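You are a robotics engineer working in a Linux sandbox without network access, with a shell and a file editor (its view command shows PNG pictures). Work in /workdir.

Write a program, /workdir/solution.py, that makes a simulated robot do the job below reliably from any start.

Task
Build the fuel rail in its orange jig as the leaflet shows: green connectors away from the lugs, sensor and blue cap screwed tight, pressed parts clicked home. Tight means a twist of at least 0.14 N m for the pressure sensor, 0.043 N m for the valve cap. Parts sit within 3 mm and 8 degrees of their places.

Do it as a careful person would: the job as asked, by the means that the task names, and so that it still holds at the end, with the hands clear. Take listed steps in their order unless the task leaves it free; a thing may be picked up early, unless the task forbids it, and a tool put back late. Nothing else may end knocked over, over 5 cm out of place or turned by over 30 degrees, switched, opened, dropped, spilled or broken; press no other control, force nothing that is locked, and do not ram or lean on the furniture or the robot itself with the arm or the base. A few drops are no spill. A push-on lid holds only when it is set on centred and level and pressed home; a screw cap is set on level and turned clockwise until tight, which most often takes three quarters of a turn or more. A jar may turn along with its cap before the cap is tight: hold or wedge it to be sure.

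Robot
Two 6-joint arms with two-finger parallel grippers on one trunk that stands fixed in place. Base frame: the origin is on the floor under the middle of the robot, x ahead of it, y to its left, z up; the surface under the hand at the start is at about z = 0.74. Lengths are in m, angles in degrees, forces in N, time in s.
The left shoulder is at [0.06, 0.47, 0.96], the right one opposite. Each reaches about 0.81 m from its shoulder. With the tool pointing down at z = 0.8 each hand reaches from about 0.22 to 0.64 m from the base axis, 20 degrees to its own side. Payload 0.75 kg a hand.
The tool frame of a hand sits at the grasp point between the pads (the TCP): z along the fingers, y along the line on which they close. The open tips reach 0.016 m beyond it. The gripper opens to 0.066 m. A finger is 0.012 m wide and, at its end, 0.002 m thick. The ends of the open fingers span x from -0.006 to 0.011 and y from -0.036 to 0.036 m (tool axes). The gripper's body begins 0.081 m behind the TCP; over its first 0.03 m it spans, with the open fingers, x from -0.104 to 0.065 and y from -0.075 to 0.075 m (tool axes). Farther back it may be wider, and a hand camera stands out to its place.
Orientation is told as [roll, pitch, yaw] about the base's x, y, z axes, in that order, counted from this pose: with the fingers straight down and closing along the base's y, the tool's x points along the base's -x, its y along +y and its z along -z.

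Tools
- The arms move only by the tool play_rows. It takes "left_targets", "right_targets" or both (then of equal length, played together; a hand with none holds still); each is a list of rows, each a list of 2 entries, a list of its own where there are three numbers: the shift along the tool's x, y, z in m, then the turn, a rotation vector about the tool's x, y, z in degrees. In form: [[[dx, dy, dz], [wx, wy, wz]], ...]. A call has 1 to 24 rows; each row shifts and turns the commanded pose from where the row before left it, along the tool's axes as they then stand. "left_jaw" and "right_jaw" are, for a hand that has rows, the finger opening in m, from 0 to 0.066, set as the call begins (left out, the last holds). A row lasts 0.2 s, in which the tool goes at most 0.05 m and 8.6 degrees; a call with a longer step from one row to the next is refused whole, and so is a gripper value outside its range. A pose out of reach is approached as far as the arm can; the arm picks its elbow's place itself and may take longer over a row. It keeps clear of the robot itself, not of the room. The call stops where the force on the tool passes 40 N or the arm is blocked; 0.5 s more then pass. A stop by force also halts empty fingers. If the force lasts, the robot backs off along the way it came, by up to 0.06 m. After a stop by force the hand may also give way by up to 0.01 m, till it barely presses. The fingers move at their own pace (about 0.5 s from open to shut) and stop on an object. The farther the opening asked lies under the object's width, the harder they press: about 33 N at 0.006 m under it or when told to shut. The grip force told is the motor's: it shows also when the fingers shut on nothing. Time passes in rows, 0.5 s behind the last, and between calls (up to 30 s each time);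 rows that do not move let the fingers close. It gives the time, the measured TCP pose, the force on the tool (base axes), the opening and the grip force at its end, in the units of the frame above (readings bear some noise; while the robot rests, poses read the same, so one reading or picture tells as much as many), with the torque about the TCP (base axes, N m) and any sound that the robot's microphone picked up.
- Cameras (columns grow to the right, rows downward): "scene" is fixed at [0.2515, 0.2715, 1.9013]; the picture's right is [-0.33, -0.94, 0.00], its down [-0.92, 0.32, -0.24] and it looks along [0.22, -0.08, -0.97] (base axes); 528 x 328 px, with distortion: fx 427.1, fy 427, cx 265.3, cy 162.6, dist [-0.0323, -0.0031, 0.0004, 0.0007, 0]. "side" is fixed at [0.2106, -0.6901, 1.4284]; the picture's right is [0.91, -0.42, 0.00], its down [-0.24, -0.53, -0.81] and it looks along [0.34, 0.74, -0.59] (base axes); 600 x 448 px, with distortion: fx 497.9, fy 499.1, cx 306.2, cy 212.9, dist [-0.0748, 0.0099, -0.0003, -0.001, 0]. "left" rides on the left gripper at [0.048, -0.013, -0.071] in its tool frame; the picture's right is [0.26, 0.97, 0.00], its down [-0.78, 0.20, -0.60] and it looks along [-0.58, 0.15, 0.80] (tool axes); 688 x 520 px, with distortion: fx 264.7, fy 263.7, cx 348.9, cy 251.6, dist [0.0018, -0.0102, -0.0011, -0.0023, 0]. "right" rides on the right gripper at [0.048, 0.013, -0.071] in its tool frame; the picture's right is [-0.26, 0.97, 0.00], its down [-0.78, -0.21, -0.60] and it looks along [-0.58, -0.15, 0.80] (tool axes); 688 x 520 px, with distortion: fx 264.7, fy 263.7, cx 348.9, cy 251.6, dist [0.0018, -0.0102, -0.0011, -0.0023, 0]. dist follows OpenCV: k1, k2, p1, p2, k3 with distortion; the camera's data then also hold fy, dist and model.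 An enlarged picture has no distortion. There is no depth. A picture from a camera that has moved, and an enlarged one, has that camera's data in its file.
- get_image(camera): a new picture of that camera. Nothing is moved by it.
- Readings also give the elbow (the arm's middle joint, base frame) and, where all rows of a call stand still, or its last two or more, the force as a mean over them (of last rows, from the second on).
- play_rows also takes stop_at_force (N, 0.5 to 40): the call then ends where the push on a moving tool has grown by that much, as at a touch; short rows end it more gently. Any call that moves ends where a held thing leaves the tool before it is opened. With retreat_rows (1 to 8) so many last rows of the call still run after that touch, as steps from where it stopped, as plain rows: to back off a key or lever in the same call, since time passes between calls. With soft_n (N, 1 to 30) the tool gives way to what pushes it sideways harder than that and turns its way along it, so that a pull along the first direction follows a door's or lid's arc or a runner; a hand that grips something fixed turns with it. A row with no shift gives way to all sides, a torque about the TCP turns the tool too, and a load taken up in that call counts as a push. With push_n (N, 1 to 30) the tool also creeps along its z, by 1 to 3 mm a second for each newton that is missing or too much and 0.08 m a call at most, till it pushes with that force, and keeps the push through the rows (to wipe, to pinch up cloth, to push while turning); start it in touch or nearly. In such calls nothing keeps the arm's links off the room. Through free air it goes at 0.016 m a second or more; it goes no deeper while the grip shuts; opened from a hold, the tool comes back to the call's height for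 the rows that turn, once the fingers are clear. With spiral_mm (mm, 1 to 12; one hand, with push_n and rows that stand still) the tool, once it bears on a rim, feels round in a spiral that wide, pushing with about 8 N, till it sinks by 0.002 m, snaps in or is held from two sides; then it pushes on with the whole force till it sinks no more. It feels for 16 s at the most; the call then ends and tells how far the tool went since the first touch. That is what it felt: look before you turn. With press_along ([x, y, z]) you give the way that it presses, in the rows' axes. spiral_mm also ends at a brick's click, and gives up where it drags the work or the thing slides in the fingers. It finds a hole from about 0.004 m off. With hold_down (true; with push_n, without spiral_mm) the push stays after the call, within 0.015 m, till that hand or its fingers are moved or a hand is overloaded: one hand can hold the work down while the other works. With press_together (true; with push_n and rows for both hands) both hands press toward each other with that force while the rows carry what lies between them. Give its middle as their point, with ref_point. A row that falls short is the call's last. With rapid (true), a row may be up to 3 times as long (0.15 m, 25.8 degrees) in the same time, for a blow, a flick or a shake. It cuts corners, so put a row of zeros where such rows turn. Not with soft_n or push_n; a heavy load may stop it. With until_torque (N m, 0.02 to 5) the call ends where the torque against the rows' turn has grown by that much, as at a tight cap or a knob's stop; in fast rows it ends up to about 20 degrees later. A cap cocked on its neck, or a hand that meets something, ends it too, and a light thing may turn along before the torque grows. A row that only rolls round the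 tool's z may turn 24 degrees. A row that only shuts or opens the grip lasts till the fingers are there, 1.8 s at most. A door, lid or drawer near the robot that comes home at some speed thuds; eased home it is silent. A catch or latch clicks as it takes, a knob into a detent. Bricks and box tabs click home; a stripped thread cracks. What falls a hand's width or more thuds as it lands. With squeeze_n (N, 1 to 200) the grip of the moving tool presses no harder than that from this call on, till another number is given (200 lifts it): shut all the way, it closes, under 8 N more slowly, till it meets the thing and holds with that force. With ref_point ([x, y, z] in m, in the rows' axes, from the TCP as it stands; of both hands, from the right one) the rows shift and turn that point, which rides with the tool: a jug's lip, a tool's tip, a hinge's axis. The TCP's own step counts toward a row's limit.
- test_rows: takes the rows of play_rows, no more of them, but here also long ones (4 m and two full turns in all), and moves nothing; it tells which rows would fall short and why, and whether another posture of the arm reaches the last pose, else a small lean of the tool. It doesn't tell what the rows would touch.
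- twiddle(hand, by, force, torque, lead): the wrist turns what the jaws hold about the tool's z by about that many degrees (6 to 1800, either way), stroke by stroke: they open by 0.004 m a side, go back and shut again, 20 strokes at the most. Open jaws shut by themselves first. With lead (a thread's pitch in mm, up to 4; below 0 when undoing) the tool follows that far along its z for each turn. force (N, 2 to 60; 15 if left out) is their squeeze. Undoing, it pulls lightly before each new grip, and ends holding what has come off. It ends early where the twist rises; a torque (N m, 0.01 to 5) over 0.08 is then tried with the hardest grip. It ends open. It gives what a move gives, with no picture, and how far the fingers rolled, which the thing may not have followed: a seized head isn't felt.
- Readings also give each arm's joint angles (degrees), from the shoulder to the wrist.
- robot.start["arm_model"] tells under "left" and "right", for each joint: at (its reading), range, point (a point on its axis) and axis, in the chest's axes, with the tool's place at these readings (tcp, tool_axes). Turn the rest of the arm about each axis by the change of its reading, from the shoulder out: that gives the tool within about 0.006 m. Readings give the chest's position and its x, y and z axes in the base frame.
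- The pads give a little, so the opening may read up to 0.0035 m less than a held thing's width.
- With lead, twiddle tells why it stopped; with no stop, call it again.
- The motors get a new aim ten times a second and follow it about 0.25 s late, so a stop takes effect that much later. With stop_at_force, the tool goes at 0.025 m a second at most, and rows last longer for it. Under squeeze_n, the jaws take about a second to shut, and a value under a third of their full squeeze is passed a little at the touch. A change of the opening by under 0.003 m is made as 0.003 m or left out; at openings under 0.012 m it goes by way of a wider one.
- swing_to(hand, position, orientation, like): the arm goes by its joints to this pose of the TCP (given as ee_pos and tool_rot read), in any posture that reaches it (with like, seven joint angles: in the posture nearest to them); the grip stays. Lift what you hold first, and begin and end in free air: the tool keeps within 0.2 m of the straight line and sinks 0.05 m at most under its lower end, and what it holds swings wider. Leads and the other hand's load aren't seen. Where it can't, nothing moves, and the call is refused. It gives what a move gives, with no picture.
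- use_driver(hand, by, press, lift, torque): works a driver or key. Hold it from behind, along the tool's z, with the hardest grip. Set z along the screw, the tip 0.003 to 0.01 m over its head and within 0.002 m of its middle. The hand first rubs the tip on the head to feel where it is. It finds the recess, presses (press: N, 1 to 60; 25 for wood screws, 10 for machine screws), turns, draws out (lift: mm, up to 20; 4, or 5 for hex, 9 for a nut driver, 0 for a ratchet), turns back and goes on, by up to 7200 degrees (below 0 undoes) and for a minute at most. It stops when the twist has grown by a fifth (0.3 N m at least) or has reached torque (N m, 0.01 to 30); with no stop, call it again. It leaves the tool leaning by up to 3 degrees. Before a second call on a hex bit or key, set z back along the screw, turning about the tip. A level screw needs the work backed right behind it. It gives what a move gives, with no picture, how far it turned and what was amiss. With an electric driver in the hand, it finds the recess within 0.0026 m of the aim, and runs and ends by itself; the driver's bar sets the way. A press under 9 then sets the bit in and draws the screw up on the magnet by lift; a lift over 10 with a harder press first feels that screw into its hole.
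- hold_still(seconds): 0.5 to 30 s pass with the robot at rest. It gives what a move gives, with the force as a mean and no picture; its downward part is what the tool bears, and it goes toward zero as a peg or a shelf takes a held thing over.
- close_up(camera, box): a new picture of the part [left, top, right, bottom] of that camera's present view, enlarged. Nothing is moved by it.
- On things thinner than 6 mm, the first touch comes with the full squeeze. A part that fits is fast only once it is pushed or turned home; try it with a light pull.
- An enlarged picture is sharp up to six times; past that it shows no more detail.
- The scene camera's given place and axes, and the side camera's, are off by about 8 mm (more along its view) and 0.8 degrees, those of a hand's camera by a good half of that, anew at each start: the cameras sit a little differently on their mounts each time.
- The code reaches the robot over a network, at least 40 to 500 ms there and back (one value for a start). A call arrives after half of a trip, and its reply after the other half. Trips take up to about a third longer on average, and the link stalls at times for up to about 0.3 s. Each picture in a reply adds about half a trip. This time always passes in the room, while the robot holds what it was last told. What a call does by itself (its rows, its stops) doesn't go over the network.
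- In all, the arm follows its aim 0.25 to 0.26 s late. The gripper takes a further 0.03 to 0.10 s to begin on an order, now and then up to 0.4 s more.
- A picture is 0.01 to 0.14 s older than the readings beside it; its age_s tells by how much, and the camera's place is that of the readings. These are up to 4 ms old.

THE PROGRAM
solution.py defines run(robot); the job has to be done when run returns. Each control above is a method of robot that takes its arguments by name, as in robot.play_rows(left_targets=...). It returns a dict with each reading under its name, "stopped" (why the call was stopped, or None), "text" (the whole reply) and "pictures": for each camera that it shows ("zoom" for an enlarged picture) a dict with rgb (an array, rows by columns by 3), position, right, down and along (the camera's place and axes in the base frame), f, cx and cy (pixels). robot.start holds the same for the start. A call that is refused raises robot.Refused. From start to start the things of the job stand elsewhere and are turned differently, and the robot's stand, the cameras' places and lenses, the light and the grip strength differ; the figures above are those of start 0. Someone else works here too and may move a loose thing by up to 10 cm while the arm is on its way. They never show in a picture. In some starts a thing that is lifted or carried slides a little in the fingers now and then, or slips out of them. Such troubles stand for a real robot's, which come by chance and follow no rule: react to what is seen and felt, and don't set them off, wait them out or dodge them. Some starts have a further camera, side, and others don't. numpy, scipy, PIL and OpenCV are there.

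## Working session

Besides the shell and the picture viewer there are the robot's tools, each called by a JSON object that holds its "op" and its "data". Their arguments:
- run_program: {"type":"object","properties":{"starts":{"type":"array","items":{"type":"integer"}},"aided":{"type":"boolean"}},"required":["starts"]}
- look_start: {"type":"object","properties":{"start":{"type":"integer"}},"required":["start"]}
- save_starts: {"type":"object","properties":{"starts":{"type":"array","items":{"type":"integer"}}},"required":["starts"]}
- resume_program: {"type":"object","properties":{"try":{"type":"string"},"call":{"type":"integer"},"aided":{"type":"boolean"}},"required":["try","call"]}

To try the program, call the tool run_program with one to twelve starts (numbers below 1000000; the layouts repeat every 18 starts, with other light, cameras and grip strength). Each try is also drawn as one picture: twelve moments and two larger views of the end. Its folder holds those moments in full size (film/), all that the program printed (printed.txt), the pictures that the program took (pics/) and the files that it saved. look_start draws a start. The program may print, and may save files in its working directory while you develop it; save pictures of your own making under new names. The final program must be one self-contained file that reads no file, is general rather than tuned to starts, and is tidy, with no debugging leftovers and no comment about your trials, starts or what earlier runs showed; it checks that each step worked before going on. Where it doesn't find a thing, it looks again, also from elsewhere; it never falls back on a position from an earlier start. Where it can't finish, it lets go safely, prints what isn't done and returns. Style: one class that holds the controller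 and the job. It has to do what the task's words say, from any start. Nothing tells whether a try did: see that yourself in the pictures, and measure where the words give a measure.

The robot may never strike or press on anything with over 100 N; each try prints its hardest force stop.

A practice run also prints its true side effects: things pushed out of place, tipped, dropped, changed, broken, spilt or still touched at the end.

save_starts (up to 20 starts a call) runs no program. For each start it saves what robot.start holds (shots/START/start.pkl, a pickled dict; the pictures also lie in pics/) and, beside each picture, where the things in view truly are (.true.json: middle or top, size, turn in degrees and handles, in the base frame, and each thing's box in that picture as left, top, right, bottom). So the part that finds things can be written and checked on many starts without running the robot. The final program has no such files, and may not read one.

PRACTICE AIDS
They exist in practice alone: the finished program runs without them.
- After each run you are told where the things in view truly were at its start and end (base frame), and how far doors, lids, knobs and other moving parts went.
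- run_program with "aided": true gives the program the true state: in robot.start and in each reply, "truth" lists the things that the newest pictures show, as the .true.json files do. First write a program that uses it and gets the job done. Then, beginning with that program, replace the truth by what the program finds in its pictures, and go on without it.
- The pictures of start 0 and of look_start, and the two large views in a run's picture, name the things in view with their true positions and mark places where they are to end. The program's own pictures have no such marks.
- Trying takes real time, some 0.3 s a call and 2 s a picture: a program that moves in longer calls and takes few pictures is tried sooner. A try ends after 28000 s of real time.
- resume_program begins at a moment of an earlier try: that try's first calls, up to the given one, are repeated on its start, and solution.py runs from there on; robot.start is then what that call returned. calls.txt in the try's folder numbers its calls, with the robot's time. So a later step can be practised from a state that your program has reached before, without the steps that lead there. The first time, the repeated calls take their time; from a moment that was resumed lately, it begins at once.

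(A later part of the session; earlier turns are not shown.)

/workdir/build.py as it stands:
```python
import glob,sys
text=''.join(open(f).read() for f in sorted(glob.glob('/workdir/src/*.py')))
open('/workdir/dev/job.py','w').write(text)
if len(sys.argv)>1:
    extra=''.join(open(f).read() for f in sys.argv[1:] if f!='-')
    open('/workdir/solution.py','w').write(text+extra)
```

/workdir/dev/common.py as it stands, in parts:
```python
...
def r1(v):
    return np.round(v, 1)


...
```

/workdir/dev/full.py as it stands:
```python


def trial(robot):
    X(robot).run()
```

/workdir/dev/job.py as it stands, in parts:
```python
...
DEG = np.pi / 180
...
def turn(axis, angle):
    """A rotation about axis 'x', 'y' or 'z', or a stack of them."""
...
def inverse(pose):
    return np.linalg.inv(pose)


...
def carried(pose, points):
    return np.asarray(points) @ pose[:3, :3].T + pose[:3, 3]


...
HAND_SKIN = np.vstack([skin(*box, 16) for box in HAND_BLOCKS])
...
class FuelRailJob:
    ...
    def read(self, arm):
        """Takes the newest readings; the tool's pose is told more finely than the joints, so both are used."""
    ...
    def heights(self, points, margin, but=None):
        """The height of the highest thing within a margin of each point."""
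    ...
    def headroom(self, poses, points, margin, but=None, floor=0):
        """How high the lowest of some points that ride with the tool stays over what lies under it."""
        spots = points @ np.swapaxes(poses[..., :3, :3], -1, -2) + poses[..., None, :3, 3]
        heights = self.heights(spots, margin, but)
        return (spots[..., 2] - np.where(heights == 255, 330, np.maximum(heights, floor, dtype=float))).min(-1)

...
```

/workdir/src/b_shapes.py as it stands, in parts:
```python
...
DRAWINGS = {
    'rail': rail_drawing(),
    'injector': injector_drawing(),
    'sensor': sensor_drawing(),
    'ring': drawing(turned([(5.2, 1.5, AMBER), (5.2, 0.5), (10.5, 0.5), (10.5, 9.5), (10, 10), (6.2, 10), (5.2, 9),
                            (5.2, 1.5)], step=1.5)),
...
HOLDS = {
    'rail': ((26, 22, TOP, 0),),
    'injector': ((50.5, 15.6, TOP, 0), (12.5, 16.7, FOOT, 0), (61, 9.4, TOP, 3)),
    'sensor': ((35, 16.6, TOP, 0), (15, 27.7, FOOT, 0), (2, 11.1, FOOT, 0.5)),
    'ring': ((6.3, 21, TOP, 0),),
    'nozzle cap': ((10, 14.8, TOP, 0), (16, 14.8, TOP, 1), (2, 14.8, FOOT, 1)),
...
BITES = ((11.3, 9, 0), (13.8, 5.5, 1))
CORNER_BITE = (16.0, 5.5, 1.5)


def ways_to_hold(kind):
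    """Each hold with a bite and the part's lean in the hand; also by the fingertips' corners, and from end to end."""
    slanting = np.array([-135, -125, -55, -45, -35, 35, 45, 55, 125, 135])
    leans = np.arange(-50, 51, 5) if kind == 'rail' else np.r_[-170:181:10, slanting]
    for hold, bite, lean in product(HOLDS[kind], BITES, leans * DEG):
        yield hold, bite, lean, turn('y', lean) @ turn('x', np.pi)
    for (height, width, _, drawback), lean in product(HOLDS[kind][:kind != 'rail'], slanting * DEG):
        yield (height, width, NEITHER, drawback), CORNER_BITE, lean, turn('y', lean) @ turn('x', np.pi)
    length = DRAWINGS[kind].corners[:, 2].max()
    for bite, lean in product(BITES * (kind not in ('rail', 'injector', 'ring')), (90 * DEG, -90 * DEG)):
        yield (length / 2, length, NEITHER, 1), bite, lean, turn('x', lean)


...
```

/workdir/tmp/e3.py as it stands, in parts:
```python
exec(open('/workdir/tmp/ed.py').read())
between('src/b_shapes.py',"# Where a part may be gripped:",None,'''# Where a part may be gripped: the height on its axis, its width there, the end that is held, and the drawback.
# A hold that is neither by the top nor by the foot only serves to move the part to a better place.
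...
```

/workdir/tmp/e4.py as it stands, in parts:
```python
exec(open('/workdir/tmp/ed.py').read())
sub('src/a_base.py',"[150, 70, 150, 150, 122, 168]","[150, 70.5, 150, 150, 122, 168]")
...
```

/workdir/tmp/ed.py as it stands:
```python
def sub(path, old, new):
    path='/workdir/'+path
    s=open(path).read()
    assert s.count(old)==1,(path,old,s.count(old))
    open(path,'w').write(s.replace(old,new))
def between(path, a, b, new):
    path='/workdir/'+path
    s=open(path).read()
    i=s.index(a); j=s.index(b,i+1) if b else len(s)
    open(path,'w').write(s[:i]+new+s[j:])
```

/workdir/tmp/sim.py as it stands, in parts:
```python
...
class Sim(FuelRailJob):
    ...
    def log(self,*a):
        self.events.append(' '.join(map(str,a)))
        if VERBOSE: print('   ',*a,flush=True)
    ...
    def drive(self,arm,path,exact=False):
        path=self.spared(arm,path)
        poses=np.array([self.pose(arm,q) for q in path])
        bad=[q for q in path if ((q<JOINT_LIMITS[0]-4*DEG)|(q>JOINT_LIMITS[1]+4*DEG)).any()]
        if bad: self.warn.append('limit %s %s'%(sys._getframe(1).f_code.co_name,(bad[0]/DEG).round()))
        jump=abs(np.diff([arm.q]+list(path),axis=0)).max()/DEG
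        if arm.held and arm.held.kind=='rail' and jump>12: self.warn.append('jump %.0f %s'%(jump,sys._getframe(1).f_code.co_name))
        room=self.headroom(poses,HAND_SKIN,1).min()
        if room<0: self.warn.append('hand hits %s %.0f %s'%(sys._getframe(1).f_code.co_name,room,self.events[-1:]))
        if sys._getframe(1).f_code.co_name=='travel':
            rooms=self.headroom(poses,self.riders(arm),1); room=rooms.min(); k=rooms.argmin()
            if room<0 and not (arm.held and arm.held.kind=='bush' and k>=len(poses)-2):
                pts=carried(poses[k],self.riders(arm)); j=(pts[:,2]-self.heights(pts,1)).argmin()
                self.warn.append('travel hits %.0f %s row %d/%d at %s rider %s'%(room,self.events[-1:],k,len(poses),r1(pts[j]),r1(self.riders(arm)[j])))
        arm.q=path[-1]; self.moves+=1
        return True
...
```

```bash
cd /workdir && cat > tmp/e1.py <<'EOF'
exec(open('/workdir/tmp/ed.py').read())
sub('src/b_shapes.py','CORNER_BITE = (16.0, 5.5, 1.5)\n','')
between('src/b_shapes.py','''    """Each hold with a bite and''','''    length = DRAWINGS[kind]''','''    """Each hold with a bite and the part's lean in the hand; short parts can also be taken from end to end."""
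    leans = np.arange(-50, 51, 5) if kind == 'rail' else np.r_[-170:181:10, -135, -125, -55, -45, -35, 35, 45, 55, 125, 135]
    for hold, bite, lean in product(HOLDS[kind], BITES, leans * DEG):
        yield hold, bite, lean, turn('y', lean) @ turn('x', np.pi)
''')
EOF
python3 tmp/e1.py; python3 build.py; sed -n 60,290p src/c_vision.py
```

```text
    rows = rows[in_sight(view, carried(to_camera, rows[:, :3]))[1]]
    rows = rows[~hidden(shape, rows[:, :3] + 0.25 * rows[:, 9:12], eye)]
    for other, other_pose in blockers:
        to_other = inverse(other_pose) @ pose
        points, other_eye = carried(to_other, rows[:, :3] + 0.8 * unit(eye - rows[:, :3])), carried(to_other, eye)
        near = np.linalg.norm(np.cross(other.middle - other_eye, unit(points - other_eye)), axis=1) < other.radius
        if near.any():
            near[near] = hidden(other, points[near], other_eye)
            rows = rows[~near]
    return rows


def trace(view, rows, pose):
    """Pixels of edge rows, the way across each, and how fast it moves that way with the drawing's pose."""
    to_camera = inverse(view.pose) @ pose
    rotation, points = to_camera[:3, :3], carried(to_camera, rows[:, :3])
    pixels = project(view, points)
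    along = unit(project(view, points + 0.05 * rows[:, 3:6] @ rotation.T) - pixels)
    across = along[:, ::-1] * [1, -1]
    way = ((project(view, points + 0.05 * rows[:, 6:9] @ rotation.T) - pixels) * across).sum(1)
    across *= np.where(way < 0, -1, 1)[:, None]
    pull = np.c_[across, -(across * points[:, :2]).sum(1) / points[:, 2]] * (view.focal / points[:, 2:]) @ rotation
    return pixels, across, np.c_[pull, np.cross(rows[:, :3], pull)]


def misses(view, rows, pixels, across, width):
    """How far the picture's edge lies from each drawn one, and how sure it is that there is one."""
    steps = np.arange(-int(3 * width) - 5, int(3 * width) + 6)
    profile = 0
    for aside in (-2, 0, 2):
        at = pixels[:, None] + across[:, None] * steps[:, None] + aside * across[:, None, ::-1] * [1, -1]
        profile = profile + cv2.remap(view.tones, at.astype(np.float32), None, cv2.INTER_LINEAR,
                                      borderMode=cv2.BORDER_REPLICATE) / 3
    tints = np.exp(profile[..., :1] * 0.5) * profile * [0, 0.7, 0.7] + np.exp(profile[..., :1] * 0.5) * [2, 0, 0]
    slope = np.linalg.norm(tints[:, 2:] - tints[:, :-2], axis=2)[:, 1:-1] / 2
    before, here, after = slope[:, :-2], slope[:, 1:-1], slope[:, 2:]
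    peak = (here >= before) & (here > after)
    offsets = steps[3:-3] + np.where(peak, 0.5 * (before - after) / np.minimum(before - 2 * here + after, -1e-9), 0)
    inner, outer = rows[:, 12:13].astype(int), rows[:, 13:14].astype(int)
    beyond = np.where(outer == BACKDROP, 1 - 0.8 * (inner > BLACK) * likeness(profile[:, 6:], inner),
                      0.1 + 0.9 * likeness(profile[:, 6:], outer))
    darker = np.where((inner == BLACK) & (outer == BACKDROP) & (profile[:, :-6, 0] > profile[:, 6:, 0]), 0.3, 1)
    strength = peak * here ** 2 / (here ** 2 + 0.018 ** 2) * (0.1 + 0.9 * likeness(profile[:, :-6], inner))
    weights = strength * beyond * darker * np.exp(-0.5 * (offsets / width) ** 2)
    total = weights.sum(1)
    return (weights * offsets).sum(1) / (total + 1e-9), total / (total + 0.15)


def refine(views, shape, pose, doubt, widths=(3, 2, 1.5, 1, 1), blockers=(), expected=None):
    """Moves a drawing onto its edges in the views; `doubt` is the covariance of the expected pose at its middle."""
    expected = pose if expected is None else expected
    to_middle = adjoint(shift(*-shape.middle))
    belief = to_middle.T @ np.linalg.inv(doubt) @ to_middle
    seen, evidence, support = [], np.zeros((6, 6)), [np.zeros(1)]
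    for k, width in enumerate(widths):
        if k % 3 == 0:
            seen = [(view, edges(view, shape, pose, blockers)) for view in views]
            seen = [(view, rows) for view, rows in seen if len(rows) > 5]
        evidence, pull, support = np.zeros((6, 6)), belief @ difference(pose, expected), [np.zeros(1)]
        for view, rows in seen:
            pixels, across, slopes = trace(view, rows, pose)
            offsets, sure = misses(view, rows, pixels, across, width)
            weighted = slopes.T * sure / (2 * width) ** 2
            evidence += weighted @ slopes
            pull += weighted @ offsets
            support.append(sure[rows[:, 12] != rows[:, 13]])
        pose = pose @ nudge(np.linalg.solve(evidence + belief, pull))
    support, stray = np.concatenate(support), difference(pose, expected)
    return Record(pose=pose, score=support.mean(), count=len(support), evidence=evidence,
                  stray=np.sqrt(stray @ belief @ stray))


def edge_distances(tones):
    """For eight directions, each pixel's distance to the nearest edge that is crossed in that direction."""
    gx, gy = cv2.Sobel(tones, -1, 1, 0), cv2.Sobel(tones, -1, 0, 1)
    best = ((gx * gx + gy * gy) * np.float32([1, 0.4, 0.4])).argmax(2)[..., None]
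    gx, gy = np.take_along_axis(gx, best, 2)[..., 0], np.take_along_axis(gy, best, 2)[..., 0]
    lines = cv2.Canny((gx * 1000).astype(np.int16), (gy * 1000).astype(np.int16), 110, 180, L2gradient=True) > 0
    direction = np.arctan2(gy, gx) * 8 / np.pi
    return np.float16([np.minimum(cv2.distanceTransform(np.uint8(~(lines & (abs((direction - k + 4) % 8 - 4) < 0.9))),
                                                        cv2.DIST_L2, 3), 99) for k in range(8)])


def direction_bins(across):
    return np.round(np.arctan2(across[:, 1], across[:, 0]) * 8 / np.pi).astype(int) % 8


def search(view, shape, pose, doubt, rng, blockers=()):
    """Finds a drawing that may lie many pixels off, by breeding the poses whose outline comes nearest to edges."""
    rows = edges(view, shape, pose, blockers)
    rows = rows[rows[:, 12] != rows[:, 13]]
    rows = rows[::max(1, len(rows) // 150)]
    if len(rows) < 20:
        return pose
    if not hasattr(view, 'distances'):
        view.distances = edge_distances(view.tones)
    pixels, across, _ = trace(view, rows, pose)
    root = adjoint(shift(*shape.middle)) @ np.linalg.cholesky(doubt)
    slopes = np.stack([project(view, carried(inverse(view.pose) @ pose @ nudge(1e-3 * step), rows[:, :3])) - pixels
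                       for step in root.T]) * 1e3
    reach = max(np.sqrt((slopes ** 2).sum((0, 2)).mean()), 4.0)
    bins, last = direction_bins(across), np.array(view.masked.shape[::-1]) - 1
    trials = rng.normal(size=(2000, 6))
    for cap in np.geomspace(min(reach, 25), 3, 3 + int(2 * np.log2(reach / 3))):
        at = np.clip(pixels + np.tensordot(trials, slopes, 1) + 0.5, 0, last).astype(int)
        cost = np.minimum(view.distances[bins, at[..., 1], at[..., 0]], cap).mean(1) / cap
        best = trials[np.argsort(cost + 0.002 * (trials ** 2).sum(1))[:40]]
        trials = np.vstack([best, best[rng.integers(0, 20, 500)] +
                            0.6 * rng.multivariate_normal(np.zeros(6), np.cov(best.T), 500)])
    return pose @ nudge(root @ trials[0])


def plan_view(view, image, height, corner, size, cell):
    """A picture redrawn from above as if all of it lay at one height, and which cells it shows."""
    x, y = np.meshgrid(corner[0] + cell * np.arange(size[0]), corner[1] + cell * np.arange(size[1]))
    points = carried(inverse(view.pose), np.stack([x, y, np.full(x.shape, height)], -1))
    pixels, shown = in_sight(view, points)
    return cv2.remap(image, pixels.astype(np.float32), None, cv2.INTER_LINEAR), shown


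def jig_guess(view):
    """The level pose at which the jig's blocks best cover what is orange in the picture, and how well."""
    cell, half = 4.0, 56
    corner = view.pose[:2, 3] - 640
    orange = np.float32(likeness(view.tones, ORANGE, 9 * DEG))
    orange, shown = plan_view(view, orange, 22.0, corner, (320, 320), cell)
    orange = cv2.GaussianBlur(np.float32(orange * shown), (0, 0), 1.5)
    best = Record(score=0.0, pose=None)
    for yaw in np.arange(0, 360, 4) * DEG:
        pattern = np.zeros((2 * half + 1, 2 * half + 1), np.float32)
        for box in ORANGE_BLOCKS + [(190, 200, -14, 14), (-200, -190, -14, 14)]:
            fill(pattern, carried(turn('z', yaw), block(*box, 0, 1))[:, :2] / cell + half, 1.0)
        _, score, _, at = cv2.minMaxLoc(cv2.matchTemplate(orange, pattern / pattern.sum(), cv2.TM_CCORR))
        if score > best.score:
            best = Record(score=score, pose=shift(*(corner + (np.array(at) + half) * cell)) @ turn('z', yaw))
    return best


def silhouette(view, things, lowest=-np.inf):
    """The pixels that (drawing, pose) things cover, leaving out their pieces below some height."""
    covered = np.zeros(view.masked.shape, np.uint8)
    for shape, pose in things:
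        to_camera = inverse(view.pose) @ pose
        for hull in shape.hulls:
            corners = carried(to_camera, hull)
            if hull[:, 2].max() > lowest and corners[:, 2].min() > 5:
                fill(covered, project(view, corners), 1)
    return covered


def square(size):
    return np.ones((size, size), np.uint8)


def disc(radius):
    return cv2.getStructuringElement(cv2.MORPH_ELLIPSE, (2 * radius + 1,) * 2)


def pixel_sizes(view, pixels):
    """How wide these pixels are where they show the table."""
    sight = carried(inverse(view.pose), on_level(view, pixels, 10.0))
    return np.minimum(sight[..., 2] / view.focal * np.sqrt(unit(sight)[..., 2]), 2.0)


def patches(view, paint, things):
    """Middles and areas of the patches of a paint that known things don't explain; bare metal shows by its edges."""
    known = silhouette(view, things) | view.masked
    if paint not in (BRASS, GREEN, BLUE):
        known |= silhouette(view, [(FIXTURE, np.eye(4))], 12)
    size = np.median(pixel_sizes(view, np.argwhere(np.ones((9, 9))) * PICTURE / 8))
    if paint == METAL:
        known = cv2.dilate(known, square(9))
        for pixel in trace(view, edges(view, FIXTURE, np.eye(4)), np.eye(4))[0]:
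            cv2.circle(known, pixel.round().astype(int), int(6 / size), 1, -1)
        lines, doubled = np.float32((view.distances == 0) & (known == 0)), np.arange(8) * np.pi / 4
        weights = np.float32([np.ones(8), np.cos(doubled), np.sin(doubled)])
        total, cos, sin = [cv2.GaussianBlur(layer, (0, 0), 11 / size) for layer in np.tensordot(weights, lines, 1)]
        rounded = (total - np.hypot(cos, sin)) / size
        peaks = (rounded == cv2.dilate(rounded, square(int(30 / size)))) & (rounded > 0.03)
        return [(at[::-1], 2000 * rounded[tuple(at)]) for at in np.argwhere(peaks)]
    marked = np.uint8((likeness(view.tones, paint, 9 * DEG) > 0.5) & (cv2.dilate(known, square(3)) == 0))
    marked = cv2.morphologyEx(marked, cv2.MORPH_CLOSE, square(3))
    marked = cv2.morphologyEx(marked, cv2.MORPH_OPEN, disc(int(4.5 / size) if paint == BLACK else 1))
    _, _, stats, middles = cv2.connectedComponentsWithStats(marked)
    return list(zip(middles[1:], stats[1:, cv2.CC_STAT_AREA] * pixel_sizes(view, middles[1:]) ** 2))


def resting_turns(kind):
    """The turns in which a part of this kind may be found."""
    step = min(30.0, 500 / DRAWINGS[kind].radius)
    return [turn('z', yaw * DEG) @ turn('y', tilt * DEG) @ turn('z', spin * DEG) for tilt, spin in MARKS[kind][3]
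            for yaw in (np.arange(0, 360, step) if tilt % 180 or kind == 'rail' else [0])]


def slide(view, shape, pose, reach):
    """Shifts a drawing across the picture to where its outline is nearest to edges; gives the misfit too."""
    depth = carried(inverse(view.pose) @ pose, shape.middle)[2]
    rows = edges(view, shape, pose)
    rows = rows[rows[:, 12] != rows[:, 13]]
    rows = rows[::max(1, len(rows) // 100)]
    if len(rows) < 15:
        return 1.0, pose
    pixels, across, _ = trace(view, rows, pose)
    scale, steps = view.focal / depth, np.arange(-reach, reach + 0.1, 1.0)
    offsets = np.stack(np.meshgrid(steps, steps), -1).reshape(-1, 2)
    at = np.clip(pixels + scale * offsets[:, None] + 0.5, 0, np.array(view.masked.shape[::-1]) - 1).astype(int)
    misfit = np.minimum(view.distances[direction_bins(across), at[..., 1], at[..., 0]] / (2.5 * scale), 1).mean(1)
    middle = carried(pose, shape.middle)
    moved = on_level(view, project(view, carried(inverse(view.pose), middle)) + scale * offsets[misfit.argmin()],
                     middle[2])
    return misfit.min(), shift(*(moved - middle)) @ pose


def agreement(views, shape, pose, blockers):
    """The share of a drawing's outline that the views bear out, and how many whole views of it they amount to."""
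    shares, weights = [0.0], [1e-6]
    for view in views:
        rows = edges(view, shape, pose, blockers)
        rows = rows[rows[:, 12] != rows[:, 13]]
        if len(rows) > 10:
            pixels, across, _ = trace(view, rows, pose)
            column, row = pixels.round().astype(int).T
            near = np.clip(2.5 - view.distances[direction_bins(across), row, column], 0, 1)
            shares.append((misses(view, rows, pixels, across, 1.0)[1] * (0.3 + 0.7 * near)).mean())
            weights.append(showing(view, shape, pose))
    return np.average(shares, weights=weights), sum(weights)


def showing(view, shape, pose):
    """How much of a drawing is in a view."""
    return in_sight(view, carried(inverse(view.pose) @ pose, shape.corners))[1].mean()
```

```bash
cd /workdir && (python3 tmp/sim.py 9 16 > tmp/s1.txt 2>&1 & python3 tmp/sim.py 0 5 > tmp/s2.txt 2>&1; wait); cut -c1-400 tmp/s1.txt tmp/s2.txt
```

```text
9 OK 119s grips 35 rail 1 asides 2 ['shove bush', 'limit travel [ 28.  58.  32.  50. 127. -13.]'] ['l [56, 58, 53, -19, 29, 23](10.93)->[46, 58, 56, -19, 115, 156] load 9.05 roll 14 max 14 n39', 'l [46, 58, 56, -19, 115, 156](9.05)->[46, 28, 88, -28, 94, 141] load 7.32 roll 1 max 13 n13', 'seat l [48, 39, 92, -60, 22, 79] 9.01'] 
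16 OK 176s grips 38 rail 1 asides 2 [] ['r [56, 50, 62, -2, 48, 13](10.15)->[55, 50, 65, -15, 91, 142] load 9.04 roll 13 max 13 n33', 'r [55, 50, 65, -15, 91, 142](9.04)->[54, 28, 83, -15, 77, 119] load 7.87 roll 0 max 13 n11', 'seat r [36, 28, 105, -11, 28, 33] 7.64'] 
0 OK 101s grips 32 rail 1 asides 1 ["hand hits travel -30 ['put True [ 102.4 -241.8   -0.2]']"] ['l [56, 61, 49, -33, 30, 41](11.12)->[47, 61, 55, -20, 119, 154] load 9.04 roll 14 max 14 n37', 'l [47, 61, 55, -20, 119, 154](9.04)->[47, 28, 98, -27, 89, 149] load 6.85 roll 2 max 14 n15', 'seat l [48, 40, 95, -78, 22, 97] 8.93'] 
5 OK 130s grips 34 rail 1 asides 1 [] ['l [56, 57, 56, -25, 31, 33](10.79)->[60, 56, 63, -33, 102, 138] load 9.04 roll 12 max 12 n30', 'l [60, 56, 63, -33, 102, 138](9.04)->[60, 28, 94, -36, 79, 127] load 7.34 roll 1 max 12 n13', 'seat l [47, 40, 92, -58, 23, 78] 9.02'] 
```

```bash
cd /workdir && python3 - <<'EOF'
import re
s=open('tmp/sim.py').read()
s=s.replace("""        if room<0: self.warn.append('hand hits %s %.0f %s'%(sys._getframe(1).f_code.co_name,room,self.events[-1:]))""","""        if room<0:
            k=self.headroom(poses,HAND_SKIN,1).argmin(); pts=carried(poses[k],HAND_SKIN); j=(pts[:,2]-self.heights(pts,1)).argmin()
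            self.warn.append('hand hits %s/%s %s %.0f row %d/%d at %s base %s %s'%(sys._getframe(2).f_code.co_name,sys._getframe(1).f_code.co_name,arm.name,room,k,len(poses),r1(pts[j]),r1(carried(inverse(self.base),pts[j])),self.events[-1:])); self.log('WARN',self.warn[-1])""")
open('tmp/sim.py','w').write(s)
EOF
python3 tmp/sim.py -v 0 2>&1 | grep -B6 -A4 WARN | cut -c1-250
```

```text
    STEP ring [46.5  0. ]
    close ring left [-532.6  -86.4    0.1] w 21 end 0 lean 10
    push left [44. 54. 41. -1. 74. -4.] load 10.41
    STEP ring [139.5   0. ]
    close ring left [-400.6 -201.3   -0.3] w 21 end 0 lean 0
    put True [ 102.4 -241.8   -0.2]
    WARN hand hits travel/travel right -30 row 21/22 at [ 118.1 -366.4  170.3] base [141.7  -9.5 910.3] ['put True [ 102.4 -241.8   -0.2]']
    close ring right [ 102.4 -241.8   -0.2] w 21 end 0 lean 20
    push right [42. 47. 56.  3. 59. -4.] load 10.10
    STEP nozzle cap [-139.5    0. ]
    close nozzle cap left [ -92.8 -205.9   -0.1] w 14.8 end 0 lean 0
```

```bash
cd /workdir && python3 build.py dev/harness.py dev/common.py dev/full.py && rm -rf src_bak7 && cp -r src src_bak7 && df -h /workdir | tail -1; du -sh runs; free -m
```

```text
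/dev/vda        252G   13G   69G  16% /
12G	runs
               total        used        free      shared  buff/cache   available
Mem:            3984         350        3477          13         417        3634
Swap:              0           0           0
```

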